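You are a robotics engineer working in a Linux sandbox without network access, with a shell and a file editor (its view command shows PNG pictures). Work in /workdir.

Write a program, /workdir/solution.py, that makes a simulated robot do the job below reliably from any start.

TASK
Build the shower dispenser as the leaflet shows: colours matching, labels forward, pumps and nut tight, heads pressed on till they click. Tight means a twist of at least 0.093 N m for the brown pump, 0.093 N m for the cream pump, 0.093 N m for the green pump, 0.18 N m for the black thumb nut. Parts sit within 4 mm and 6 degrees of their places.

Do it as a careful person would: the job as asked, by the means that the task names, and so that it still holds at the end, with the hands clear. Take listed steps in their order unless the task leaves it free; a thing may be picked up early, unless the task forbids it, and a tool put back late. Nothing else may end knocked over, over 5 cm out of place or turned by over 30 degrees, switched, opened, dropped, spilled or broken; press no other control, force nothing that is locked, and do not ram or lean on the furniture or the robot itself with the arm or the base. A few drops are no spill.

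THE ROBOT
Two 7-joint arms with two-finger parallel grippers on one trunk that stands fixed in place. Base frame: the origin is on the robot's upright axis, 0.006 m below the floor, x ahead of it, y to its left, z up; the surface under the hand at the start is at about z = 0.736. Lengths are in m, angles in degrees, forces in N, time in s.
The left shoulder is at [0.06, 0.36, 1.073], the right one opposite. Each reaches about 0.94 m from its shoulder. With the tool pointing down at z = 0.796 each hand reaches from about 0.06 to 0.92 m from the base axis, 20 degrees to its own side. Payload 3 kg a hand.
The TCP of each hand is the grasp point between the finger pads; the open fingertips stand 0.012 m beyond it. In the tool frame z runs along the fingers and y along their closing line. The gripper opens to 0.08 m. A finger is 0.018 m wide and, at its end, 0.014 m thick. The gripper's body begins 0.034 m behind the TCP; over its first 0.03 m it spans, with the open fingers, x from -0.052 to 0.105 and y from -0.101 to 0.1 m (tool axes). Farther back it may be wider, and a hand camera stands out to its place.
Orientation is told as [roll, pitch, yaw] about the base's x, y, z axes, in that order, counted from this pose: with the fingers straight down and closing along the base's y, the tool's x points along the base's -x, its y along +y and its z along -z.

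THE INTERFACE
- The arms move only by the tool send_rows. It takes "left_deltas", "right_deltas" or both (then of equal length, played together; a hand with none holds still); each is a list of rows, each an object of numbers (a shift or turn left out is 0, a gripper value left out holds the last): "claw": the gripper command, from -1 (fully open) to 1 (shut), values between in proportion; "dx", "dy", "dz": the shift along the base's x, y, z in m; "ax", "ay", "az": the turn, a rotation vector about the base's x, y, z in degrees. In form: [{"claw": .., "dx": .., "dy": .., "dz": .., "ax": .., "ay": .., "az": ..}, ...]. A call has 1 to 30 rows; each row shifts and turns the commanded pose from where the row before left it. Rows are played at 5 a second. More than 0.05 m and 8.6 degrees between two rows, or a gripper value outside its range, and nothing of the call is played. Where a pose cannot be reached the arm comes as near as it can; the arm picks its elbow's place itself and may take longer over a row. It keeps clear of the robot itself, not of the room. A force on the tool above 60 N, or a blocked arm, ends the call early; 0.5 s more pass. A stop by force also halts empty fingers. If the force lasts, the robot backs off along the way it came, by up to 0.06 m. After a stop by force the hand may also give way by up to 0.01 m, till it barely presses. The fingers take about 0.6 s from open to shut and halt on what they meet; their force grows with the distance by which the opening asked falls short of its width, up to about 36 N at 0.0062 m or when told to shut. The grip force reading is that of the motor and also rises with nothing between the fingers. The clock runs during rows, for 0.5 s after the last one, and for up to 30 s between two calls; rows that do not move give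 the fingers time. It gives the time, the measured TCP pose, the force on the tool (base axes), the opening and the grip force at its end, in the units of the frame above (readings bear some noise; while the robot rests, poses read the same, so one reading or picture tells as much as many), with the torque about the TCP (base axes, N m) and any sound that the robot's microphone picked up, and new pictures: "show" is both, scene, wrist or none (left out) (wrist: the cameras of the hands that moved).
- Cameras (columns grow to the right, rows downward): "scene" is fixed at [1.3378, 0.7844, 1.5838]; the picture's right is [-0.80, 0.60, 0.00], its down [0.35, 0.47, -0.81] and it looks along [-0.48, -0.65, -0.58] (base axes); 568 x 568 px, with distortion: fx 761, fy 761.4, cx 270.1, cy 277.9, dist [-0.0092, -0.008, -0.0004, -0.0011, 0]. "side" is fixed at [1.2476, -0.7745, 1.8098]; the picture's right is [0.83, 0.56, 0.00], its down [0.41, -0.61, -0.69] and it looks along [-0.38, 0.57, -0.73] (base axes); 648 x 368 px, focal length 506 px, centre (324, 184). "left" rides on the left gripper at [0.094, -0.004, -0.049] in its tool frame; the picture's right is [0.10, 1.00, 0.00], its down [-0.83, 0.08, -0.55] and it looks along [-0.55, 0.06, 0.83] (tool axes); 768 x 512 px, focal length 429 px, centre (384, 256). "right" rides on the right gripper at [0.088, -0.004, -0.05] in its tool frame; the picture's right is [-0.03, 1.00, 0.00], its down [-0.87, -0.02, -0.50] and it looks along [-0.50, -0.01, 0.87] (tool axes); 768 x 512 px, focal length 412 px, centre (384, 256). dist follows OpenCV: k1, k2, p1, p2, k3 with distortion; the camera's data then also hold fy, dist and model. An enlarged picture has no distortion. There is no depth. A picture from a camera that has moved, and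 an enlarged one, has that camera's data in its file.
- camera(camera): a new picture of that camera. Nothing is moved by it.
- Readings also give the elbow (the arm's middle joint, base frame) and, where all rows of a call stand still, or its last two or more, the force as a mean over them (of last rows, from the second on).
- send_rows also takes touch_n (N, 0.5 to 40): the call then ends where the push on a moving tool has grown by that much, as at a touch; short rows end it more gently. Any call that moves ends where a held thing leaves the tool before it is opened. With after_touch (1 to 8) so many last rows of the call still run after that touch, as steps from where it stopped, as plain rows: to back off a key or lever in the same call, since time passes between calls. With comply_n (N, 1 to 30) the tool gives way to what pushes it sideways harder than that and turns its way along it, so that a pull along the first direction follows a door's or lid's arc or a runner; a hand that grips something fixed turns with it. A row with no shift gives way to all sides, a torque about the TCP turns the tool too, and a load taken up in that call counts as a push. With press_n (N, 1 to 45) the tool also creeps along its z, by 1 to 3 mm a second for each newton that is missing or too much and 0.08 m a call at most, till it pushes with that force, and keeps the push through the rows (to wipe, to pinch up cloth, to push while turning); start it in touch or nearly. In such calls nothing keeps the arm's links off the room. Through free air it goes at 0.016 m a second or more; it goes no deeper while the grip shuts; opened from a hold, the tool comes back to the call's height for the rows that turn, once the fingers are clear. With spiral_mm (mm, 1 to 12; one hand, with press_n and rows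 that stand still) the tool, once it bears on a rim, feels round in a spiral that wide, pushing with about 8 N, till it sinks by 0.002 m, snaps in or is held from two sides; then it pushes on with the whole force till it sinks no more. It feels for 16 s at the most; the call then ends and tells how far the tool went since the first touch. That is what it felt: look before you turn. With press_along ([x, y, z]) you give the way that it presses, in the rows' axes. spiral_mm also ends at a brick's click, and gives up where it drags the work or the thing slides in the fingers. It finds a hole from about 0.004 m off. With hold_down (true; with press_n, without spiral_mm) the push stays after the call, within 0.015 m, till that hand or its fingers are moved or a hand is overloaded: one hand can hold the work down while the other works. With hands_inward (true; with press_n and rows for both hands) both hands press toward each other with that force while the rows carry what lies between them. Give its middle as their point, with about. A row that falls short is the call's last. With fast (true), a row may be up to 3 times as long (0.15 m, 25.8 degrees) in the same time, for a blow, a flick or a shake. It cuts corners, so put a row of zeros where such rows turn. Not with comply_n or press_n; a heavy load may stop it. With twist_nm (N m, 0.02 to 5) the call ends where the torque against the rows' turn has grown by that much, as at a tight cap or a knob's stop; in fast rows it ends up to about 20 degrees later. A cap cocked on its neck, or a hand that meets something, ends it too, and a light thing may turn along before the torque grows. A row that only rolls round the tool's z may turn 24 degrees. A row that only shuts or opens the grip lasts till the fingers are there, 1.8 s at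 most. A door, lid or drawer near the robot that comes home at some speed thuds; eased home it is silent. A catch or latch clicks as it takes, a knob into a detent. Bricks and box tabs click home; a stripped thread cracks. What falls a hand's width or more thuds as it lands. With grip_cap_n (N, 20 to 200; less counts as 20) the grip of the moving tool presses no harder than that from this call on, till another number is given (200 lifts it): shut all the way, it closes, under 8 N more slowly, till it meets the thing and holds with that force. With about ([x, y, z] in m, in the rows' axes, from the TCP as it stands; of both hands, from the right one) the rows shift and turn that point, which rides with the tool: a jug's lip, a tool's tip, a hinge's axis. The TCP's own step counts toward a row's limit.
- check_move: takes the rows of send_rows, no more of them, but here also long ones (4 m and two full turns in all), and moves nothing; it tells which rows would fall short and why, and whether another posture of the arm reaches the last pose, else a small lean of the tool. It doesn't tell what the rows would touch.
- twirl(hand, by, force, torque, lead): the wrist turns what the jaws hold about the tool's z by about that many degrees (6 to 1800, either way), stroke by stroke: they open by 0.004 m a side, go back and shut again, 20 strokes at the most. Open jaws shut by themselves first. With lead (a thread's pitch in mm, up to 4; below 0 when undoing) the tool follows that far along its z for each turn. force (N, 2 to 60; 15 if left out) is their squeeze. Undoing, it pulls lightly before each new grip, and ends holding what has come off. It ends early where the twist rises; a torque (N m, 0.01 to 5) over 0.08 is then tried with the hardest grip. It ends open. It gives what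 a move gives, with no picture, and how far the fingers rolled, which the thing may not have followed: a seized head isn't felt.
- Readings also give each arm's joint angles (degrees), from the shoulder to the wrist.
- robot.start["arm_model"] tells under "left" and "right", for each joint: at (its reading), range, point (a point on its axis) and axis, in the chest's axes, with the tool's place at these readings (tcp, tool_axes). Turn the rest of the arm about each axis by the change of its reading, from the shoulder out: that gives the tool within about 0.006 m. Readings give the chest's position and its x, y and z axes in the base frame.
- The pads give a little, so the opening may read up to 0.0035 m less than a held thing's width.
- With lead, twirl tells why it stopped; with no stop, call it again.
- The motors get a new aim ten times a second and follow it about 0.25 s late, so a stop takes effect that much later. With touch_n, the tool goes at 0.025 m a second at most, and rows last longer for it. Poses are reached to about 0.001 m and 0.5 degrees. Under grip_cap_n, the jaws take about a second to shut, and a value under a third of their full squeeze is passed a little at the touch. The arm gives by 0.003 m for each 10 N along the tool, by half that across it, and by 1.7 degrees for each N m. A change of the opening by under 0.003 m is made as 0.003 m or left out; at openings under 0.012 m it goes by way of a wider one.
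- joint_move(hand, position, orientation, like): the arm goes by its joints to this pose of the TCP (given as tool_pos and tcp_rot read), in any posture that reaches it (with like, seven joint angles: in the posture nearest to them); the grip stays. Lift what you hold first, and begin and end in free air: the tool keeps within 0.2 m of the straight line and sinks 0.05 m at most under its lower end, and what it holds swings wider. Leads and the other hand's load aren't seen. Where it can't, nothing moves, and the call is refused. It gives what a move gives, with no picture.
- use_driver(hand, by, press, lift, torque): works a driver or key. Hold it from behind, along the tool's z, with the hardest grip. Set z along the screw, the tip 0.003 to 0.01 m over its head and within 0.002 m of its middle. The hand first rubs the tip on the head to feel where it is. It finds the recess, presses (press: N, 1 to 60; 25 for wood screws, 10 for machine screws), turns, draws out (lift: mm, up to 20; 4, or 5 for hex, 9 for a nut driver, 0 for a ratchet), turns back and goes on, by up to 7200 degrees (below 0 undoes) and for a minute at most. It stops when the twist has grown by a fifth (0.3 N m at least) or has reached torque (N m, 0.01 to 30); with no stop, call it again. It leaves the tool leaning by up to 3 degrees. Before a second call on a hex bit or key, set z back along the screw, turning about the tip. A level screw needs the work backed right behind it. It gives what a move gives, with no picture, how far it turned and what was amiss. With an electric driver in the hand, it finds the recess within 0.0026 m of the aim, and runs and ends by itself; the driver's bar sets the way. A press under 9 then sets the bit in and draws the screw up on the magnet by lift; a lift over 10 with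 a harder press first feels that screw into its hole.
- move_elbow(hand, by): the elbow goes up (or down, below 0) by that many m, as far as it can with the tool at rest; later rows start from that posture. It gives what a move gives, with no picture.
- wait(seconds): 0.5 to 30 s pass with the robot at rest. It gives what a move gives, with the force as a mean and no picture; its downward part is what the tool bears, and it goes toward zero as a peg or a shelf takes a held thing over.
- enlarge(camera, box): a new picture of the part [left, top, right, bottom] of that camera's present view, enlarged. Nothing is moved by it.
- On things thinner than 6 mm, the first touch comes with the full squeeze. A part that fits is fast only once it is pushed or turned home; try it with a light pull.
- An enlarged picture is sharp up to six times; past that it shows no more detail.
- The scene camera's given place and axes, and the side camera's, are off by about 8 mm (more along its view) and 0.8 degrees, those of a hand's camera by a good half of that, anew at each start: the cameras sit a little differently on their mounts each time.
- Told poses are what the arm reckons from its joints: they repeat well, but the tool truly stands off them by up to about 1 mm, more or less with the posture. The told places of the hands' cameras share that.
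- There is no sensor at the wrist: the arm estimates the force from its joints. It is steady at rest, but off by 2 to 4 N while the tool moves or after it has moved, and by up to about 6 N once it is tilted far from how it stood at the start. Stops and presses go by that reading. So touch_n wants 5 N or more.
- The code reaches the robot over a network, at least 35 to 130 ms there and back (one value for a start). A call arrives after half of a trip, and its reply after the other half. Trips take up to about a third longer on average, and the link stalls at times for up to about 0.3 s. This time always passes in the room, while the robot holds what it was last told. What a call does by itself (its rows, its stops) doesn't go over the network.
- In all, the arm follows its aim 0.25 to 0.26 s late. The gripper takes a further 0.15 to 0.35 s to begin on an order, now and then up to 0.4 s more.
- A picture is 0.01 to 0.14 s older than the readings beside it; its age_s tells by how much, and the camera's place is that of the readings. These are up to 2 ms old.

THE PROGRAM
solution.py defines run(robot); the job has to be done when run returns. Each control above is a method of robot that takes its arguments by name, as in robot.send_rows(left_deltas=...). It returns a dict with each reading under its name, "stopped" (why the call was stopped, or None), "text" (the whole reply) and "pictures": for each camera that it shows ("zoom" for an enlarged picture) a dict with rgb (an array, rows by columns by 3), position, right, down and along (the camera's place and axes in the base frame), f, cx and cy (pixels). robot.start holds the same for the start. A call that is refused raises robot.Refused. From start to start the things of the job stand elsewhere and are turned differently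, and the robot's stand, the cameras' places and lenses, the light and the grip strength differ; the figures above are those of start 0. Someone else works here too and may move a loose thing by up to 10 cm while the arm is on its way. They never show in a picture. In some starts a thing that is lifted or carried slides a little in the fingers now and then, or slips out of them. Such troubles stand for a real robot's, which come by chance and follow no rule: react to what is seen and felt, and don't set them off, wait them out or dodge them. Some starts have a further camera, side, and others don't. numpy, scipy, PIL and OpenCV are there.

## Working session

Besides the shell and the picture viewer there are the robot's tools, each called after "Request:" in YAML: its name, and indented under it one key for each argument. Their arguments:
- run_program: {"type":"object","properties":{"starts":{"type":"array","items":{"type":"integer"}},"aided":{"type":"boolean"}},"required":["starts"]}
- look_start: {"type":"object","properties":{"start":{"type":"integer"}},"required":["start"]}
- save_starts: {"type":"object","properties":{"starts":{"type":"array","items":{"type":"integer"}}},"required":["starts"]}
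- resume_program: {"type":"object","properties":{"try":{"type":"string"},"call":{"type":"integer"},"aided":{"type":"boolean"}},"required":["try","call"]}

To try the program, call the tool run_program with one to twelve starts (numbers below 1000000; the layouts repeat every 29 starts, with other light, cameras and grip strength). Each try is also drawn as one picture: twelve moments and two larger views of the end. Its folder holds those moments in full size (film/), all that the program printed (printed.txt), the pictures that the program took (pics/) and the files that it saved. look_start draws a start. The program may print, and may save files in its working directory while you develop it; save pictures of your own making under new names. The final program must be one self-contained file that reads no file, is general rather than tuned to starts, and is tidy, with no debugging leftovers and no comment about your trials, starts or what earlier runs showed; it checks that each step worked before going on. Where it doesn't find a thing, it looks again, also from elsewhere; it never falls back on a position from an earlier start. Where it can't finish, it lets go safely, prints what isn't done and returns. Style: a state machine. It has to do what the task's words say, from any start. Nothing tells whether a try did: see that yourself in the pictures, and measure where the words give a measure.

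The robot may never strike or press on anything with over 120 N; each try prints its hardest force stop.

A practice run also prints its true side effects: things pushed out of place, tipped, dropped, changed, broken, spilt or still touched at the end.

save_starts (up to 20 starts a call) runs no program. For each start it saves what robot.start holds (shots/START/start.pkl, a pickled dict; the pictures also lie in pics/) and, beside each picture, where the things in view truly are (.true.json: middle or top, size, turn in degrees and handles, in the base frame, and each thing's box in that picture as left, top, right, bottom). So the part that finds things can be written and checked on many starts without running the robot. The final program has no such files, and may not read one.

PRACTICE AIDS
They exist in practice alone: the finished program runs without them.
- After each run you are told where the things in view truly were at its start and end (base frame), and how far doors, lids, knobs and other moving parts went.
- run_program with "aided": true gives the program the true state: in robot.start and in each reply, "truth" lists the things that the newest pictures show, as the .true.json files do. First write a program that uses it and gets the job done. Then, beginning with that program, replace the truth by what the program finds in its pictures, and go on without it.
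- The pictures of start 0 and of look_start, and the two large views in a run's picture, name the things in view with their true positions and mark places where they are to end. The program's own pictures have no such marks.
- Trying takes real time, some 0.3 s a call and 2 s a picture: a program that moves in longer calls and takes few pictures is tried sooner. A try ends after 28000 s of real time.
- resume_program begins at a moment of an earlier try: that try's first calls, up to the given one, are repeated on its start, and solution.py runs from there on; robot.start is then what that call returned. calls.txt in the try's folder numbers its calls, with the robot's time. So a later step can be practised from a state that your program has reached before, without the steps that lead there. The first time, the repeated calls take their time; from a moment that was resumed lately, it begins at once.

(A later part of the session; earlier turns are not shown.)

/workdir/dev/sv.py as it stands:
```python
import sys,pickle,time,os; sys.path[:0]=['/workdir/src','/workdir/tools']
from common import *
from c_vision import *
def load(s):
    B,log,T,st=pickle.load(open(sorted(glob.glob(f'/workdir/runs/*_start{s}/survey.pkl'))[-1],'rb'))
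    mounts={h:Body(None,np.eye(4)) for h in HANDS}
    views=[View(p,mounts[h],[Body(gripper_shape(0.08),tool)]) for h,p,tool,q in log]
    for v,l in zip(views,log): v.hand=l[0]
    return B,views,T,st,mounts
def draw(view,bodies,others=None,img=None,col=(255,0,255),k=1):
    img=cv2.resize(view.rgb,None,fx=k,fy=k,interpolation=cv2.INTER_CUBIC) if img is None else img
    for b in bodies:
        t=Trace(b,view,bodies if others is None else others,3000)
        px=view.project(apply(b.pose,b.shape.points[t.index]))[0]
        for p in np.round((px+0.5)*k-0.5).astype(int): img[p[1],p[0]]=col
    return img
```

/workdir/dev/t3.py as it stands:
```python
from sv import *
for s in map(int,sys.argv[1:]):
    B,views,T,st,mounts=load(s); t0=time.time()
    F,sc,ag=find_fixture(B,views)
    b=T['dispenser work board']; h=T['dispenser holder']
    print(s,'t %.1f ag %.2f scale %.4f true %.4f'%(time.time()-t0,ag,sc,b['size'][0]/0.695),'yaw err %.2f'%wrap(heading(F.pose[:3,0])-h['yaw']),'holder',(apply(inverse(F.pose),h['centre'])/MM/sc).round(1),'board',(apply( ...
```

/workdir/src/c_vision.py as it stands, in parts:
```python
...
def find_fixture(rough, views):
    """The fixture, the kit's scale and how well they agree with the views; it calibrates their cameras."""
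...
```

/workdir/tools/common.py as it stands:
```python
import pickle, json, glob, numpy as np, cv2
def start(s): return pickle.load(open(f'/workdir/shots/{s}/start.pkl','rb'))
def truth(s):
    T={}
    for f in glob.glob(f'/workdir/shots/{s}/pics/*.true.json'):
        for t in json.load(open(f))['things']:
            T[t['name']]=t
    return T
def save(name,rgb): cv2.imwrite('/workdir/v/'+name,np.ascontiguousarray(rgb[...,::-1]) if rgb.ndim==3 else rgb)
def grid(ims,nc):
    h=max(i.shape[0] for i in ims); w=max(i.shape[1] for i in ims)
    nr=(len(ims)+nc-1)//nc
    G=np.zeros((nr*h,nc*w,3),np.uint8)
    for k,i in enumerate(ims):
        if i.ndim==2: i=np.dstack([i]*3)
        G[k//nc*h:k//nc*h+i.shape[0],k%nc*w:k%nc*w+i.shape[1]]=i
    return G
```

Request:
run_program:
  starts: [12,13,14,15,16,17,18,19,20,21,22,23]
  aided: true

```text
start 12: the program ran to its end; ended at 44 s after 26 calls; force stops 0; side effects: none; picture: runs/009_start12/film.png
truly, at the start (base frame, m): brown dispenser bottle middle [0.611, -0.245, 0.786], turned -169.0 degrees; cream dispenser bottle middle [0.646, -0.37, 0.786], turned 146.0 degrees; green dispenser bottle middle [0.644, -0.186, 0.786], turned -104.0 degrees; lock plate middle [0.802, -0.061, 0.749], turned -76.0 degrees; brown pump middle [0.796, 0.099, 0.754], turned -29.0 degrees; cream pump middle [0.54, -0.035, 0.754], turned -77.0 degrees; green pump middle [0.687, 0.238, 0.754], turned -101.0 degrees; black thumb nut middle [0.83, 0.172, 0.748], turned -154.0 degrees; brown pump head middle [0.713, 0.137, 0.75], turned 172.0 degrees; cream pump head middle [0.591, 0.185, 0.75], turned -22.0 degrees; green pump head middle [0.727, 0.262, 0.75], turned -107.0 degrees; dispenser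 holder middle [0.67, -0.033, 0.8], turned 85.0 degrees; shower dispenser leaflet middle [0.412, -0.01, 0.859], turned 85.0 degrees; dispenser work board middle [0.7, -0.035, 0.771], turned 85.0 degrees; blue pyjama top middle [0.581, -0.585, 0.768], its own corners (two of the hem, then the upper outer ends) [[0.583, -0.506, 0.738], [0.585, -0.579, 0.738], [0.478, -0.625, 0.738], [0.662, -0.537, 0.738]], the middle of its top edge [0.55, -0.667, 0.742], 21% lying open; pyjama basket middle [0.571, -0.581, 0.775], turned 175.0 degrees
truly, at the end (base frame, m): brown dispenser bottle middle [0.611, -0.245, 0.786], turned -169.0 degrees; cream dispenser bottle middle [0.646, -0.37, 0.786], turned 146.0 degrees; green dispenser bottle middle [0.644, -0.186, 0.786], turned -104.0 degrees; lock plate middle [0.802, -0.061, 0.749], turned -76.0 degrees; brown pump middle [0.796, 0.099, 0.754], turned -29.0 degrees; cream pump middle [0.54, -0.035, 0.754], turned -77.0 degrees; green pump middle [0.687, 0.238, 0.754], turned -101.0 degrees; black thumb nut middle [0.83, 0.172, 0.748], turned -154.0 degrees; brown pump head middle [0.713, 0.137, 0.75], turned 172.0 degrees; cream pump head middle [0.591, 0.185, 0.75], turned -22.0 degrees; green pump head middle [0.727, 0.262, 0.75], turned -107.0 degrees

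start 13: the program ran to its end; ended at 47 s after 29 calls; force stops 0; side effects: none; picture: runs/009_start13/film.png
truly, at the start (base frame, m): brown dispenser bottle middle [0.636, -0.302, 0.793], turned 46.0 degrees; cream dispenser bottle middle [0.496, -0.431, 0.785], turned -159.0 degrees; green dispenser bottle middle [0.71, -0.311, 0.793], turned 23.0 degrees; lock plate middle [0.89, -0.199, 0.753], turned -55.0 degrees; brown pump middle [0.769, 0.157, 0.763], turned -87.0 degrees; cream pump middle [0.559, 0.115, 0.753], turned -11.0 degrees; green pump middle [0.643, 0.221, 0.763], turned 44.0 degrees; black thumb nut middle [0.863, 0.142, 0.755], turned 117.0 degrees; brown pump head middle [0.802, 0.017, 0.757], turned 79.0 degrees; cream pump head middle [0.791, 0.217, 0.757], turned 117.0 degrees; green pump head middle [0.582, -0.083, 0.749], turned 156.0 degrees; shower dispenser leaflet middle [0.429, -0.062, 0.871], turned 83.0 degrees; dispenser holder middle [0.702, -0.088, 0.807], turned 83.0 degrees; dispenser work board middle [0.731, -0.091, 0.778], turned 83.0 degrees
truly, at the end (base frame, m): brown dispenser bottle middle [0.636, -0.302, 0.793], turned 46.0 degrees; cream dispenser bottle middle [0.496, -0.431, 0.785], turned -159.0 degrees; green dispenser bottle middle [0.71, -0.311, 0.793], turned 23.0 degrees; lock plate middle [0.89, -0.199, 0.753], turned -55.0 degrees; brown pump middle [0.769, 0.157, 0.763], turned -87.0 degrees; cream pump middle [0.559, 0.115, 0.753], turned -11.0 degrees; green pump middle [0.643, 0.221, 0.763], turned 44.0 degrees; black thumb nut middle [0.863, 0.142, 0.755], turned 117.0 degrees; brown pump head middle [0.802, 0.017, 0.757], turned 79.0 degrees; cream pump head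 middle [0.791, 0.217, 0.757], turned 117.0 degrees; green pump head middle [0.582, -0.083, 0.749], turned 156.0 degrees

start 14: the program ran to its end; ended at 44 s after 26 calls; force stops 0; side effects: none; picture: runs/009_start14/film.png
truly, at the start (base frame, m): brown dispenser bottle middle [0.619, -0.179, 0.778], turned -100.0 degrees; cream dispenser bottle middle [0.564, -0.349, 0.778], turned -104.0 degrees; green dispenser bottle middle [0.581, -0.243, 0.778], turned 163.0 degrees; lock plate middle [0.878, -0.053, 0.737], turned -62.0 degrees; brown pump middle [0.658, 0.246, 0.791], turned -121.0 degrees; cream pump middle [0.732, 0.171, 0.746], turned 137.0 degrees; green pump middle [0.57, 0.255, 0.735], turned -153.0 degrees; black thumb nut middle [0.858, 0.296, 0.738], turned 139.0 degrees; brown pump head middle [0.857, 0.094, 0.74], turned 70.0 degrees; cream pump head middle [0.733, 0.295, 0.74], turned -57.0 degrees; green pump head middle [0.614, 0.199, 0.74], turned 7.0 degrees; dispenser holder middle [0.69, -0.008, 0.793], turned 85.0 degrees; shower dispenser leaflet middle [0.433, -0.029, 0.849], turned 83.0 degrees; dispenser work board middle [0.722, -0.01, 0.762], turned 85.0 degrees
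truly, at the end (base frame, m): brown dispenser bottle middle [0.619, -0.179, 0.778], turned -100.0 degrees; cream dispenser bottle middle [0.564, -0.349, 0.778], turned -104.0 degrees; green dispenser bottle middle [0.581, -0.243, 0.778], turned 163.0 degrees; lock plate middle [0.878, -0.053, 0.737], turned -62.0 degrees; brown pump middle [0.658, 0.246, 0.791], turned -121.0 degrees; cream pump middle [0.732, 0.171, 0.746], turned 137.0 degrees; green pump middle [0.57, 0.255, 0.735], turned -153.0 degrees; black thumb nut middle [0.858, 0.296, 0.738], turned 139.0 degrees; brown pump head middle [0.857, 0.094, 0.74], turned 70.0 degrees; cream pump head middle [0.733, 0.295, 0.74], turned -57.0 degrees; green pump head middle [0.614, 0.199, 0.74], turned 7.0 degrees

start 15: the program ran to its end; ended at 46 s after 27 calls; force stops 0; side effects: none; picture: runs/009_start15/film.png
truly, at the start (base frame, m): brown dispenser bottle middle [0.477, -0.346, 0.749], turned -1.0 degrees; cream dispenser bottle middle [0.621, -0.45, 0.768], turned 3.0 degrees; green dispenser bottle middle [0.557, -0.138, 0.781], turned -102.0 degrees; lock plate middle [0.828, -0.223, 0.743], turned 157.0 degrees; brown pump middle [0.621, 0.181, 0.748], turned -63.0 degrees; cream pump middle [0.526, 0.099, 0.74], turned 136.0 degrees; green pump middle [0.584, 0.235, 0.793], turned -85.0 degrees; black thumb nut middle [0.793, 0.176, 0.742], turned 150.0 degrees; brown pump head middle [0.792, 0.085, 0.744], turned 130.0 degrees; cream pump head middle [0.756, -0.035, 0.744], turned -41.0 degrees; green pump head middle [0.659, 0.092, 0.744], turned 151.0 degrees; shower dispenser leaflet middle [0.37, 0.003, 0.854], turned 94.0 degrees; dispenser holder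 middle [0.649, -0.064, 0.795], turned 93.0 degrees; dispenser work board middle [0.679, -0.062, 0.765], turned 93.0 degrees
truly, at the end (base frame, m): brown dispenser bottle middle [0.477, -0.346, 0.749], turned -1.0 degrees; cream dispenser bottle middle [0.621, -0.45, 0.768], turned 3.0 degrees; green dispenser bottle middle [0.557, -0.138, 0.781], turned -102.0 degrees; lock plate middle [0.828, -0.223, 0.743], turned 157.0 degrees; brown pump middle [0.621, 0.181, 0.748], turned -63.0 degrees; cream pump middle [0.526, 0.099, 0.74], turned 136.0 degrees; green pump middle [0.584, 0.235, 0.793], turned -85.0 degrees; black thumb nut middle [0.793, 0.176, 0.742], turned 150.0 degrees; brown pump head middle [0.792, 0.085, 0.744], turned 130.0 degrees; cream pump head middle [0.756, -0.035, 0.744], turned -41.0 degrees; green pump head middle [0.659, 0.092, 0.744], turned 151.0 degrees

start 16: the program ran to its end; ended at 45 s after 28 calls; force stops 0; side effects: none; picture: runs/009_start16/film.png
truly, at the start (base frame, m): brown dispenser bottle middle [0.537, -0.483, 0.786], turned -93.0 degrees; cream dispenser bottle middle [0.398, -0.45, 0.777], turned 59.0 degrees; green dispenser bottle middle [0.505, -0.417, 0.786], turned -91.0 degrees; lock plate middle [0.678, -0.446, 0.748], turned 77.0 degrees; brown pump middle [0.82, -0.166, 0.747], turned 25.0 degrees; cream pump middle [0.556, -0.127, 0.754], turned 18.0 degrees; green pump middle [0.558, 0.109, 0.746], turned 138.0 degrees; black thumb nut middle [0.874, -0.078, 0.74], turned 139.0 degrees; brown pump head middle [0.554, 0.014, 0.743], turned -28.0 degrees; cream pump head middle [0.661, -0.081, 0.75], turned 120.0 degrees; green pump head middle [0.679, 0.02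, 0.75], turned 147.0 degrees; shower dispenser leaflet middle [0.371, -0.173, 0.861], turned 80.0 degrees; dispenser holder middle [0.63, -0.231, 0.8], turned 79.0 degrees; dispenser work board middle [0.659, -0.237, 0.771], turned 79.0 degrees
truly, at the end (base frame, m): brown dispenser bottle middle [0.537, -0.483, 0.786], turned -93.0 degrees; cream dispenser bottle middle [0.398, -0.45, 0.777], turned 59.0 degrees; green dispenser bottle middle [0.505, -0.417, 0.786], turned -91.0 degrees; lock plate middle [0.678, -0.446, 0.748], turned 77.0 degrees; brown pump middle [0.82, -0.166, 0.747], turned 25.0 degrees; cream pump middle [0.556, -0.127, 0.754], turned 18.0 degrees; green pump middle [0.558, 0.109, 0.746], turned 138.0 degrees; black thumb nut middle [0.874, -0.078, 0.74], turned 139.0 degrees; brown pump head middle [0.554, 0.014, 0.743], turned -28.0 degrees; cream pump head middle [0.661, -0.081, 0.75], turned 120.0 degrees; green pump head middle [0.679, 0.02, 0.75], turned 147.0 degrees

start 17: the program ran to its end; ended at 45 s after 28 calls; force stops 0; side effects: none; picture: runs/009_start17/film.png
truly, at the start (base frame, m): brown dispenser bottle middle [0.554, -0.373, 0.789], turned 127.0 degrees; cream dispenser bottle middle [0.392, -0.439, 0.78], turned 22.0 degrees; green dispenser bottle middle [0.798, -0.174, 0.789], turned 109.0 degrees; lock plate middle [0.794, -0.364, 0.75], turned 58.0 degrees; brown pump middle [0.763, 0.104, 0.757], turned 19.0 degrees; cream pump middle [0.634, -0.012, 0.802], turned 33.0 degrees; green pump middle [0.572, 0.041, 0.757], turned 135.0 degrees; black thumb nut middle [0.852, 0.093, 0.75], turned 148.0 degrees; brown pump head middle [0.578, -0.032, 0.752], turned -119.0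 degrees; cream pump head middle [0.771, -0.095, 0.752], turned -98.0 degrees; green pump head middle [0.731, 0.024, 0.752], turned -109.0 degrees; shower dispenser leaflet middle [0.405, -0.151, 0.87], turned 85.0 degrees; dispenser holder middle [0.673, -0.198, 0.804], turned 86.0 degrees; dispenser work board middle [0.704, -0.2, 0.773], turned 86.0 degrees
truly, at the end (base frame, m): brown dispenser bottle middle [0.554, -0.373, 0.789], turned 127.0 degrees; cream dispenser bottle middle [0.392, -0.439, 0.78], turned 22.0 degrees; green dispenser bottle middle [0.798, -0.174, 0.789], turned 109.0 degrees; lock plate middle [0.794, -0.364, 0.75], turned 58.0 degrees; brown pump middle [0.763, 0.104, 0.757], turned 19.0 degrees; cream pump middle [0.634, -0.012, 0.802], turned 33.0 degrees; green pump middle [0.572, 0.041, 0.757], turned 135.0 degrees; black thumb nut middle [0.852, 0.093, 0.75], turned 148.0 degrees; brown pump head middle [0.578, -0.032, 0.752], turned -119.0 degrees; cream pump head middle [0.771, -0.095, 0.752], turned -98.0 degrees; green pump head middle [0.731, 0.024, 0.752], turned -109.0 degrees

start 18: the program ran to its end; ended at 43 s after 27 calls; force stops 0; side effects: none; picture: runs/009_start18/film.png
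truly, at the start (base frame, m): brown dispenser bottle middle [0.601, -0.202, 0.779], turned 17.0 degrees; cream dispenser bottle middle [0.62, -0.328, 0.779], turned 54.0 degrees; green dispenser bottle middle [0.583, -0.092, 0.779], turned 32.0 degrees; lock plate middle [0.807, -0.244, 0.738], turned -15.0 degrees; brown pump middle [0.885, 0.114, 0.735], turned -39.0 degrees; cream pump middle [0.585, 0.006, 0.746], turned 157.0 degrees; green pump middle [0.644, 0.268, 0.746], turned -179.0 degrees; black thumb nut middle [0.789, 0.328, 0.738], turned -46.0 degrees; brown pump head middle [0.721, 0.325, 0.74], turned 25.0 degrees; cream pump head middle [0.71, 0.218, 0.74], turned 112.0 degrees; green pump head middle [0.791, 0.049, 0.74], turned 26.0 degrees; shower dispenser leaflet middle [0.418, -0.033, 0.85], turned 97.0 degrees; dispenser holder middle [0.68, 0.024, 0.794], turned 94.0 degrees; dispenser work board middle [0.712, 0.027, 0.762], turned 94.0 degrees
truly, at the end (base frame, m): brown dispenser bottle middle [0.601, -0.202, 0.779], turned 17.0 degrees; cream dispenser bottle middle [0.62, -0.328, 0.779], turned 54.0 degrees; green dispenser bottle middle [0.583, -0.092, 0.779], turned 32.0 degrees; lock plate middle [0.807, -0.244, 0.738], turned -15.0 degrees; brown pump middle [0.885, 0.114, 0.735], turned -39.0 degrees; cream pump middle [0.585, 0.006, 0.746], turned 157.0 degrees; green pump middle [0.644, 0.268, 0.746], turned -179.0 degrees; black thumb nut middle [0.789, 0.328, 0.738], turned -46.0 degrees; brown pump head middle [0.721, 0.325, 0.74], turned 25.0 degrees; cream pump head middle [0.71, 0.218, 0.74], turned 112.0 degrees; green pump head middle [0.791, 0.049, 0.74], turned 26.0 degrees

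start 19: the program ran to its end; ended at 43 s after 26 calls; force stops 0; side effects: none; picture: runs/009_start19/film.png
truly, at the start (base frame, m): brown dispenser bottle middle [0.714, 0.296, 0.781], turned -13.0 degrees; cream dispenser bottle middle [0.865, 0.306, 0.749], turned 138.0 degrees; green dispenser bottle middle [0.796, 0.198, 0.781], turned 0.0 degrees; lock plate middle [0.554, 0.315, 0.742], turned 153.0 degrees; brown pump middle [0.776, -0.219, 0.741], turned -126.0 degrees; cream pump middle [0.668, -0.143, 0.75], turned -120.0 degrees; green pump middle [0.668, -0.216, 0.75], turned 2.0 degrees; black thumb nut middle [0.494, -0.196, 0.742], turned -79.0 degrees; brown pump head middle [0.6, -0.238, 0.744], turned 80.0 degrees; cream pump head middle [0.557, -0.088, 0.744], turned 140.0 degrees; green pump head middle [0.775, -0.139, 0.744], turned 37.0 degrees; dispenser holder middle [0.677, 0.042, 0.795], turned -95.0 degrees; dispenser work board middle [0.647, 0.045, 0.765], turned -95.0 degrees; shower dispenser leaflet middle [0.937, 0.02, 0.867], turned -95.0 degrees
truly, at the end (base frame, m): brown dispenser bottle middle [0.714, 0.296, 0.781], turned -13.0 degrees; cream dispenser bottle middle [0.865, 0.306, 0.749], turned 138.0 degrees; green dispenser bottle middle [0.796, 0.198, 0.781], turned 0.0 degrees; lock plate middle [0.554, 0.315, 0.742], turned 153.0 degrees; brown pump middle [0.776, -0.219, 0.741], turned -126.0 degrees; cream pump middle [0.668, -0.143, 0.75], turned -120.0 degrees; green pump middle [0.668, -0.216, 0.75], turned 2.0 degrees; black thumb nut middle [0.494, -0.196, 0.742], turned -79.0 degrees; brown pump head middle [0.6, -0.238, 0.744], turned 80.0 degrees; cream pump head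 middle [0.557, -0.088, 0.744], turned 140.0 degrees; green pump head middle [0.775, -0.139, 0.744], turned 37.0 degrees

start 20: the program ran to its end; ended at 46 s after 27 calls; force stops 0; side effects: none; picture: runs/009_start20/film.png
truly, at the start (base frame, m): brown dispenser bottle middle [0.524, -0.366, 0.748], turned 18.0 degrees; cream dispenser bottle middle [0.646, -0.504, 0.776], turned 129.0 degrees; green dispenser bottle middle [0.58, -0.207, 0.78], turned -147.0 degrees; lock plate middle [0.796, -0.402, 0.742], turned -65.0 degrees; brown pump middle [0.769, 0.16, 0.748], turned -53.0 degrees; cream pump middle [0.56, 0.081, 0.739], turned -82.0 degrees; green pump middle [0.561, 0.115, 0.741], turned -150.0 degrees; black thumb nut middle [0.835, 0.154, 0.742], turned 56.0 degrees; brown pump head middle [0.772, -0.006, 0.744], turned -160.0 degrees; cream pump head middle [0.844, -0.002, 0.744], turned -29.0 degrees; green pump head middle [0.69, 0.045, 0.744], turned 70.0 degrees; shower dispenser leaflet middle [0.431, -0.127, 0.851], turned 89.0 degrees; dispenser holder middle [0.689, -0.129, 0.794], turned 89.0 degrees; dispenser work board middle [0.719, -0.129, 0.765], turned 89.0 degrees
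truly, at the end (base frame, m): brown dispenser bottle middle [0.524, -0.366, 0.748], turned 18.0 degrees; cream dispenser bottle middle [0.646, -0.504, 0.776], turned 129.0 degrees; green dispenser bottle middle [0.58, -0.207, 0.78], turned -147.0 degrees; lock plate middle [0.796, -0.402, 0.742], turned -65.0 degrees; brown pump middle [0.769, 0.16, 0.748], turned -53.0 degrees; cream pump middle [0.56, 0.081, 0.739], turned -82.0 degrees; green pump middle [0.561, 0.115, 0.741], turned -150.0 degrees; black thumb nut middle [0.835, 0.154, 0.742], turned 56.0 degrees; brown pump head middle [0.772, -0.006, 0.744], turned -160.0 degrees; cream pump head middle [0.844, -0.002, 0.744], turned -29.0 degrees; green pump head middle [0.69, 0.045, 0.744], turned 70.0 degrees

start 21: the program ran to its end; ended at 44 s after 27 calls; force stops 0; side effects: none; picture: runs/009_start21/film.png
truly, at the start (base frame, m): brown dispenser bottle middle [0.573, -0.379, 0.781], turned 133.0 degrees; cream dispenser bottle middle [0.624, -0.565, 0.776], turned 85.0 degrees; green dispenser bottle middle [0.598, -0.308, 0.781], turned -144.0 degrees; lock plate middle [0.793, -0.416, 0.741], turned 97.0 degrees; brown pump middle [0.753, 0.056, 0.747], turned -38.0 degrees; cream pump middle [0.601, 0.029, 0.748], turned 39.0 degrees; green pump middle [0.587, 0.107, 0.738], turned 174.0 degrees; black thumb nut middle [0.856, -0.027, 0.74], turned -38.0 degrees; brown pump head middle [0.798, 0.142, 0.742], turned 22.0 degrees; cream pump head middle [0.569, -0.214, 0.742], turned -62.0 degrees; green pump head middle [0.84, -0.107, 0.742], turned 51.0 degrees; shower dispenser leaflet middle [0.421, -0.129, 0.863], turned 77.0 degrees; dispenser holder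 middle [0.679, -0.173, 0.796], turned 77.0 degrees; dispenser work board middle [0.709, -0.18, 0.765], turned 77.0 degrees; blue pyjama top middle [0.516, -0.708, 0.76], its own corners (two of the hem, then the upper outer ends) [[0.529, -0.63, 0.729], [0.521, -0.702, 0.729], [0.409, -0.734, 0.729], [0.603, -0.672, 0.729]], the middle of its top edge [0.474, -0.785, 0.733], 21% lying open
truly, at the end (base frame, m): brown dispenser bottle middle [0.573, -0.379, 0.781], turned 133.0 degrees; cream dispenser bottle middle [0.624, -0.565, 0.776], turned 85.0 degrees; green dispenser bottle middle [0.598, -0.308, 0.781], turned -144.0 degrees; lock plate middle [0.793, -0.416, 0.741], turned 97.0 degrees; brown pump middle [0.753, 0.056, 0.747], turned -38.0 degrees; cream pump middle [0.601, 0.029, 0.748], turned 39.0 degrees; green pump middle [0.587, 0.107, 0.738], turned 174.0 degrees; black thumb nut middle [0.856, -0.027, 0.74], turned -38.0 degrees; brown pump head middle [0.798, 0.142, 0.742], turned 22.0 degrees; cream pump head middle [0.569, -0.214, 0.742], turned -62.0 degrees; green pump head middle [0.84, -0.107, 0.742], turned 51.0 degrees

start 22: the program ran to its end; ended at 47 s after 28 calls; force stops 0; side effects: none; picture: runs/009_start22/film.png
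truly, at the start (base frame, m): brown dispenser bottle middle [0.47, -0.302, 0.746], turned 160.0 degrees; cream dispenser bottle middle [0.596, -0.395, 0.778], turned -149.0 degrees; green dispenser bottle middle [0.646, -0.248, 0.778], turned 111.0 degrees; lock plate middle [0.722, -0.385, 0.74], turned 149.0 degrees; brown pump middle [0.774, 0.114, 0.747], turned -64.0 degrees; cream pump middle [0.565, -0.11, 0.747], turned -124.0 degrees; green pump middle [0.652, 0.246, 0.747], turned -160.0 degrees; black thumb nut middle [0.912, 0.16, 0.731], turned 23.0 degrees; brown pump head middle [0.586, -0.051, 0.741], turned -127.0 degrees; cream pump head middle [0.719, 0.202, 0.741], turned 150.0 degrees; green pump head middle [0.786, 0.205, 0.741], turned 51.0 degrees; dispenser holder middle [0.686, -0.06, 0.792], turned 81.0 degrees; shower dispenser leaflet middle [0.423, -0.007, 0.865], turned 81.0 degrees; dispenser work board middle [0.716, -0.065, 0.762], turned 81.0 degrees
truly, at the end (base frame, m): brown dispenser bottle middle [0.47, -0.302, 0.746], turned 160.0 degrees; cream dispenser bottle middle [0.596, -0.395, 0.778], turned -149.0 degrees; green dispenser bottle middle [0.646, -0.248, 0.778], turned 111.0 degrees; lock plate middle [0.722, -0.385, 0.74], turned 149.0 degrees; brown pump middle [0.774, 0.114, 0.747], turned -64.0 degrees; cream pump middle [0.565, -0.11, 0.747], turned -124.0 degrees; green pump middle [0.652, 0.246, 0.747], turned -160.0 degrees; black thumb nut middle [0.912, 0.16, 0.731], turned 23.0 degrees; brown pump head middle [0.586, -0.051, 0.741], turned -127.0 degrees; cream pump head middle [0.719, 0.202, 0.741], turned 150.0 degrees; green pump head middle [0.786, 0.205, 0.741], turned 51.0 degrees

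start 23: the program ran to its end; ended at 44 s after 26 calls; force stops 0; side effects: none; picture: runs/009_start23/film.png
truly, at the start (base frame, m): brown dispenser bottle middle [0.749, 0.209, 0.792], turned -145.0 degrees; cream dispenser bottle middle [0.725, 0.425, 0.772], turned -102.0 degrees; green dispenser bottle middle [0.754, 0.3, 0.792], turned -172.0 degrees; lock plate middle [0.593, 0.222, 0.754], turned 156.0 degrees; brown pump middle [0.6, -0.052, 0.76], turned 100.0 degrees; cream pump middle [0.787, -0.048, 0.76], turned 81.0 degrees; green pump middle [0.676, -0.263, 0.76], turned 114.0 degrees; black thumb nut middle [0.516, -0.189, 0.754], turned -125.0 degrees; brown pump head middle [0.503, -0.085, 0.747], turned -11.0 degrees; cream pump head middle [0.541, -0.016, 0.755], turned 150.0 degrees; green pump head middle [0.632, -0.196, 0.755], turned 62.0 degrees; dispenser holder middle [0.705, 0.038, 0.806], turned -97.0 degrees; dispenser work board middle [0.676, 0.042, 0.777], turned -97.0 degrees
truly, at the end (base frame, m): brown dispenser bottle middle [0.749, 0.209, 0.792], turned -145.0 degrees; cream dispenser bottle middle [0.725, 0.425, 0.772], turned -102.0 degrees; green dispenser bottle middle [0.754, 0.3, 0.792], turned -172.0 degrees; lock plate middle [0.593, 0.222, 0.754], turned 156.0 degrees; brown pump middle [0.6, -0.052, 0.76], turned 100.0 degrees; cream pump middle [0.787, -0.048, 0.76], turned 81.0 degrees; green pump middle [0.676, -0.263, 0.76], turned 114.0 degrees; black thumb nut middle [0.516, -0.189, 0.754], turned -125.0 degrees; brown pump head middle [0.503, -0.085, 0.747], turned -11.0 degrees; cream pump head middle [0.541, -0.016, 0.755], turned 150.0 degrees; green pump head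 middle [0.632, -0.196, 0.755], turned 62.0 degrees
```

Request:
run_program:
  starts: [24,25,26,27,28]
  aided: true

```text
start 24: the program ran to its end; ended at 42 s after 27 calls; force stops 0; side effects: none; picture: runs/010_start24/film.png
truly, at the start (base frame, m): brown dispenser bottle middle [0.727, -0.141, 0.789], turned 110.0 degrees; cream dispenser bottle middle [0.826, -0.279, 0.781], turned 2.0 degrees; green dispenser bottle middle [0.67, -0.094, 0.789], turned -124.0 degrees; lock plate middle [0.85, -0.121, 0.752], turned -161.0 degrees; brown pump middle [0.738, 0.262, 0.759], turned 79.0 degrees; cream pump middle [0.627, 0.004, 0.75], turned 7.0 degrees; green pump middle [0.542, 0.342, 0.759], turned -158.0 degrees; black thumb nut middle [0.76, 0.381, 0.751], turned -100.0 degrees; brown pump head middle [0.621, 0.085, 0.753], turned -104.0 degrees; cream pump head middle [0.687, 0.371, 0.753], turned -39.0 degrees; green pump head middle [0.829, 0.22, 0.753], turned -148.0 degrees; shower dispenser leaflet middle [0.465, 0.029, 0.862], turned 104.0 degrees; dispenser holder middle [0.717, 0.09, 0.803], turned 104.0 degrees; dispenser work board middle [0.746, 0.097, 0.774], turned 104.0 degrees
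truly, at the end (base frame, m): brown dispenser bottle middle [0.727, -0.141, 0.789], turned 110.0 degrees; cream dispenser bottle middle [0.826, -0.279, 0.781], turned 2.0 degrees; green dispenser bottle middle [0.67, -0.094, 0.789], turned -124.0 degrees; lock plate middle [0.85, -0.121, 0.752], turned -161.0 degrees; brown pump middle [0.738, 0.262, 0.759], turned 79.0 degrees; cream pump middle [0.627, 0.004, 0.75], turned 7.0 degrees; green pump middle [0.542, 0.342, 0.759], turned -158.0 degrees; black thumb nut middle [0.76, 0.381, 0.751], turned -100.0 degrees; brown pump head middle [0.621, 0.085, 0.753], turned -104.0 degrees; cream pump head middle [0.687, 0.371, 0.753], turned -39.0 degrees; green pump head middle [0.829, 0.22, 0.753], turned -148.0 degrees

start 25: the program ran to its end; ended at 40 s after 26 calls; force stops 0; side effects: none; picture: runs/010_start25/film.png
truly, at the start (base frame, m): brown dispenser bottle middle [0.894, 0.243, 0.762], turned 34.0 degrees; cream dispenser bottle middle [0.697, 0.321, 0.795], turned 149.0 degrees; green dispenser bottle middle [0.752, 0.142, 0.795], turned -72.0 degrees; lock plate middle [0.584, 0.147, 0.756], turned 17.0 degrees; brown pump middle [0.644, -0.286, 0.763], turned -77.0 degrees; cream pump middle [0.818, -0.055, 0.754], turned 138.0 degrees; green pump middle [0.689, -0.26, 0.763], turned 99.0 degrees; black thumb nut middle [0.551, -0.284, 0.755], turned 71.0 degrees; brown pump head middle [0.581, -0.048, 0.757], turned -100.0 degrees; cream pump head middle [0.646, -0.211, 0.757], turned -104.0 degrees; green pump head middle [0.534, -0.117, 0.757], turned -73.0 degrees; dispenser holder middle [0.695, -0.027, 0.809], turned -88.0 degrees; dispenser work board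 middle [0.664, -0.028, 0.779], turned -88.0 degrees
truly, at the end (base frame, m): brown dispenser bottle middle [0.894, 0.243, 0.762], turned 34.0 degrees; cream dispenser bottle middle [0.697, 0.321, 0.795], turned 149.0 degrees; green dispenser bottle middle [0.752, 0.142, 0.795], turned -72.0 degrees; lock plate middle [0.584, 0.147, 0.756], turned 17.0 degrees; brown pump middle [0.644, -0.286, 0.763], turned -77.0 degrees; cream pump middle [0.818, -0.055, 0.754], turned 138.0 degrees; green pump middle [0.689, -0.26, 0.763], turned 99.0 degrees; black thumb nut middle [0.551, -0.284, 0.755], turned 71.0 degrees; brown pump head middle [0.581, -0.048, 0.757], turned -100.0 degrees; cream pump head middle [0.646, -0.211, 0.757], turned -104.0 degrees; green pump head middle [0.534, -0.117, 0.757], turned -73.0 degrees

start 26: the program ran to its end; ended at 50 s after 31 calls; force stops 0; side effects: none; picture: runs/010_start26/film.png
truly, at the start (base frame, m): brown dispenser bottle middle [0.501, -0.549, 0.775], turned 131.0 degrees; cream dispenser bottle middle [0.387, -0.653, 0.767], turned 26.0 degrees; green dispenser bottle middle [0.549, -0.371, 0.775], turned 19.0 degrees; lock plate middle [0.85, -0.444, 0.735], turned 14.0 degrees; brown pump middle [0.793, -0.236, 0.745], turned 41.0 degrees; cream pump middle [0.577, -0.287, 0.745], turned 84.0 degrees; green pump middle [0.64, -0.023, 0.745], turned 28.0 degrees; black thumb nut middle [0.911, -0.195, 0.729], turned 125.0 degrees; brown pump head middle [0.599, -0.075, 0.731], turned -15.0 degrees; cream pump head middle [0.784, -0.074, 0.739], turned 118.0 degrees; green pump head middle [0.615, -0.123, 0.739], turned 135.0 degrees; shower dispenser leaflet middle [0.383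, -0.332, 0.847], turned 72.0 degrees; dispenser holder middle [0.656, -0.329, 0.789], turned 75.0 degrees; dispenser work board middle [0.685, -0.337, 0.76], turned 75.0 degrees
truly, at the end (base frame, m): brown dispenser bottle middle [0.501, -0.549, 0.775], turned 131.0 degrees; cream dispenser bottle middle [0.387, -0.653, 0.767], turned 26.0 degrees; green dispenser bottle middle [0.549, -0.371, 0.775], turned 19.0 degrees; lock plate middle [0.85, -0.444, 0.735], turned 14.0 degrees; brown pump middle [0.793, -0.236, 0.745], turned 41.0 degrees; cream pump middle [0.577, -0.287, 0.745], turned 84.0 degrees; green pump middle [0.64, -0.023, 0.745], turned 28.0 degrees; black thumb nut middle [0.911, -0.195, 0.729], turned 125.0 degrees; brown pump head middle [0.599, -0.075, 0.731], turned -15.0 degrees; cream pump head middle [0.784, -0.074, 0.739], turned 118.0 degrees; green pump head middle [0.615, -0.123, 0.739], turned 135.0 degrees

start 27: the program ran to its end; ended at 45 s after 27 calls; force stops 0; side effects: none; picture: runs/010_start27/film.png
truly, at the start (base frame, m): brown dispenser bottle middle [0.594, -0.248, 0.782], turned 109.0 degrees; cream dispenser bottle middle [0.694, -0.364, 0.782], turned -171.0 degrees; green dispenser bottle middle [0.659, -0.188, 0.782], turned -156.0 degrees; lock plate middle [0.849, -0.263, 0.742], turned 45.0 degrees; brown pump middle [0.516, 0.256, 0.739], turned -140.0 degrees; cream pump middle [0.536, -0.041, 0.739], turned -143.0 degrees; green pump middle [0.598, 0.288, 0.795], turned -7.0 degrees; black thumb nut middle [0.766, 0.298, 0.741], turned 108.0 degrees; brown pump head middle [0.777, 0.076, 0.743], turned 149.0 degrees; cream pump head middle [0.708, 0.231, 0.743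], turned -105.0 degrees; green pump head middle [0.663, 0.164, 0.743], turned -124.0 degrees; shower dispenser leaflet middle [0.407, -0.077, 0.849], turned 93.0 degrees; dispenser holder middle [0.67, -0.023, 0.797], turned 94.0 degrees; dispenser work board middle [0.702, -0.022, 0.765], turned 94.0 degrees
truly, at the end (base frame, m): brown dispenser bottle middle [0.594, -0.248, 0.782], turned 109.0 degrees; cream dispenser bottle middle [0.694, -0.364, 0.782], turned -171.0 degrees; green dispenser bottle middle [0.659, -0.188, 0.782], turned -156.0 degrees; lock plate middle [0.849, -0.263, 0.742], turned 45.0 degrees; brown pump middle [0.516, 0.256, 0.739], turned -140.0 degrees; cream pump middle [0.536, -0.041, 0.739], turned -143.0 degrees; green pump middle [0.598, 0.288, 0.795], turned -7.0 degrees; black thumb nut middle [0.766, 0.298, 0.741], turned 108.0 degrees; brown pump head middle [0.777, 0.076, 0.743], turned 149.0 degrees; cream pump head middle [0.708, 0.231, 0.743], turned -105.0 degrees; green pump head middle [0.663, 0.164, 0.743], turned -124.0 degrees

start 28: the program ran to its end; ended at 43 s after 26 calls; force stops 0; side effects: none; picture: runs/010_start28/film.png
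truly, at the start (base frame, m): brown dispenser bottle middle [0.641, -0.174, 0.786], turned -52.0 degrees; cream dispenser bottle middle [0.523, -0.285, 0.777], turned 54.0 degrees; green dispenser bottle middle [0.638, -0.255, 0.786], turned -67.0 degrees; lock plate middle [0.845, -0.228, 0.748], turned 122.0 degrees; brown pump middle [0.769, 0.056, 0.755], turned 144.0 degrees; cream pump middle [0.646, 0.111, 0.755], turned 50.0 degrees; green pump middle [0.665, 0.196, 0.755], turned -104.0 degrees; black thumb nut middle [0.758, 0.179, 0.748], turned 142.0 degrees; brown pump head middle [0.56, 0.117, 0.75], turned -11.0 degrees; cream pump head middle [0.709, 0.29, 0.75], turned -162.0 degrees; green pump head middle [0.555, 0.237, 0.75], turned -126.0 degrees; dispenser holder middle [0.667, -0.027, 0.8], turned 92.0 degrees; shower dispenser leaflet middle [0.419, -0.026, 0.862], turned 87.0 degrees; dispenser work board middle [0.696, -0.026, 0.77], turned 92.0 degrees; blue pyjama top middle [0.642, -0.586, 0.768], its own corners (two of the hem, then the upper outer ends) [[0.635, -0.507, 0.738], [0.645, -0.579, 0.737], [0.545, -0.638, 0.737], [0.717, -0.529, 0.737]], the middle of its top edge [0.621, -0.671, 0.741], 21% lying open
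truly, at the end (base frame, m): brown dispenser bottle middle [0.641, -0.174, 0.786], turned -52.0 degrees; cream dispenser bottle middle [0.523, -0.285, 0.777], turned 54.0 degrees; green dispenser bottle middle [0.638, -0.255, 0.786], turned -67.0 degrees; lock plate middle [0.845, -0.228, 0.748], turned 122.0 degrees; brown pump middle [0.769, 0.056, 0.755], turned 144.0 degrees; cream pump middle [0.646, 0.111, 0.755], turned 50.0 degrees; green pump middle [0.665, 0.196, 0.755], turned -104.0 degrees; black thumb nut middle [0.758, 0.179, 0.748], turned 142.0 degrees; brown pump head middle [0.56, 0.117, 0.75], turned -11.0 degrees; cream pump head middle [0.709, 0.29, 0.75], turned -162.0 degrees; green pump head middle [0.555, 0.237, 0.75], turned -126.0 degrees
```

```bash
cd /workdir && OPENBLAS_NUM_THREADS=1 python dev/t3.py $(seq 12 28) | cut -c1-90; cat > dev/t4.py <<'E'
from sv import *
ims=[]
for s in (0,6,4):
    B,views,T,st,mounts=load(s)
    F,sc,ag=find_fixture(B,views)
    for v in (views[1],views[5]):
        k=3; img=cv2.resize(np.uint8(255*(v.rgb/255.)**0.6),None,fx=k,fy=k,interpolation=cv2.INTER_CUBIC)
        b=v.blinds; v.blinds=[]
        img=draw(v,b,img=img,k=k)
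        ims.append(img[400*k:,120*k:720*k])
save('a.png',grid(ims[:4],1))
E
OPENBLAS_NUM_THREADS=1 python dev/t4.py
```

```text
12 t 0.5 ag 0.77 scale 0.9922 true 0.9899 yaw err 0.04 holder [-0.1  0.6 55.4] board [  0.
13 t 0.5 ag 0.81 scale 0.9861 true 0.9856 yaw err 0.30 holder [-0.9 -1.  61.9] board [ -0.
14 t 0.5 ag 0.73 scale 1.0465 true 1.0489 yaw err 0.37 holder [ 0.6  0.9 60.5] board [  1.
15 t 0.6 ag 0.76 scale 1.0104 true 1.0101 yaw err -0.22 holder [-0.4  0.5 60.9] board [  0
16 t 0.5 ag 0.81 scale 0.9831 true 0.9827 yaw err -0.36 holder [-0.2 -0.  58.4] board [ -0
17 t 0.5 ag 0.76 scale 1.0281 true 1.0273 yaw err 0.39 holder [ 0.5 -0.6 60.5] board [  0.
18 t 0.5 ag 0.62 scale 1.0351 true 1.0647 yaw err 0.13 holder [-10.1   0.8  48.5] board [ 
19 t 0.5 ag 0.77 scale 1.0165 true 1.0158 yaw err 0.05 holder [ 0.1  0.1 61.3] board [ -0.
20 t 0.5 ag 0.75 scale 0.9967 true 0.9957 yaw err 0.40 holder [-0.   0.9 56.5] board [  0.
21 t 0.5 ag 0.80 scale 1.0533 true 1.0532 yaw err 0.10 holder [ 0.1 -1.  56.6] board [  0.
22 t 0.5 ag 0.78 scale 0.9990 true 0.9971 yaw err -0.04 holder [-0.4 -0.9 58.3] board [ -0
23 t 0.6 ag 0.79 scale 0.9935 true 0.9957 yaw err -0.40 holder [ 0.9 -0.2 70.3] board [  0
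24 t 0.5 ag 0.81 scale 0.9874 true 0.9871 yaw err -0.44 holder [ 0.2  0.4 60.4] board [  0
25 t 0.5 ag 0.78 scale 1.0348 true 1.0345 yaw err -0.16 holder [-0.2 -0.1 60.2] board [ -0
26 t 0.5 ag 0.75 scale 0.9866 true 0.9856 yaw err -0.09 holder [ 0.2  0.8 61.4] board [  0
27 t 0.5 ag 0.75 scale 1.0538 true 1.0561 yaw err -0.46 holder [ 0.5  0.3 63.6] board [ -0
28 t 0.5 ag 0.75 scale 0.9841 true 0.9842 yaw err -0.42 holder [ 0.2  0.  59.8] board [  0
```

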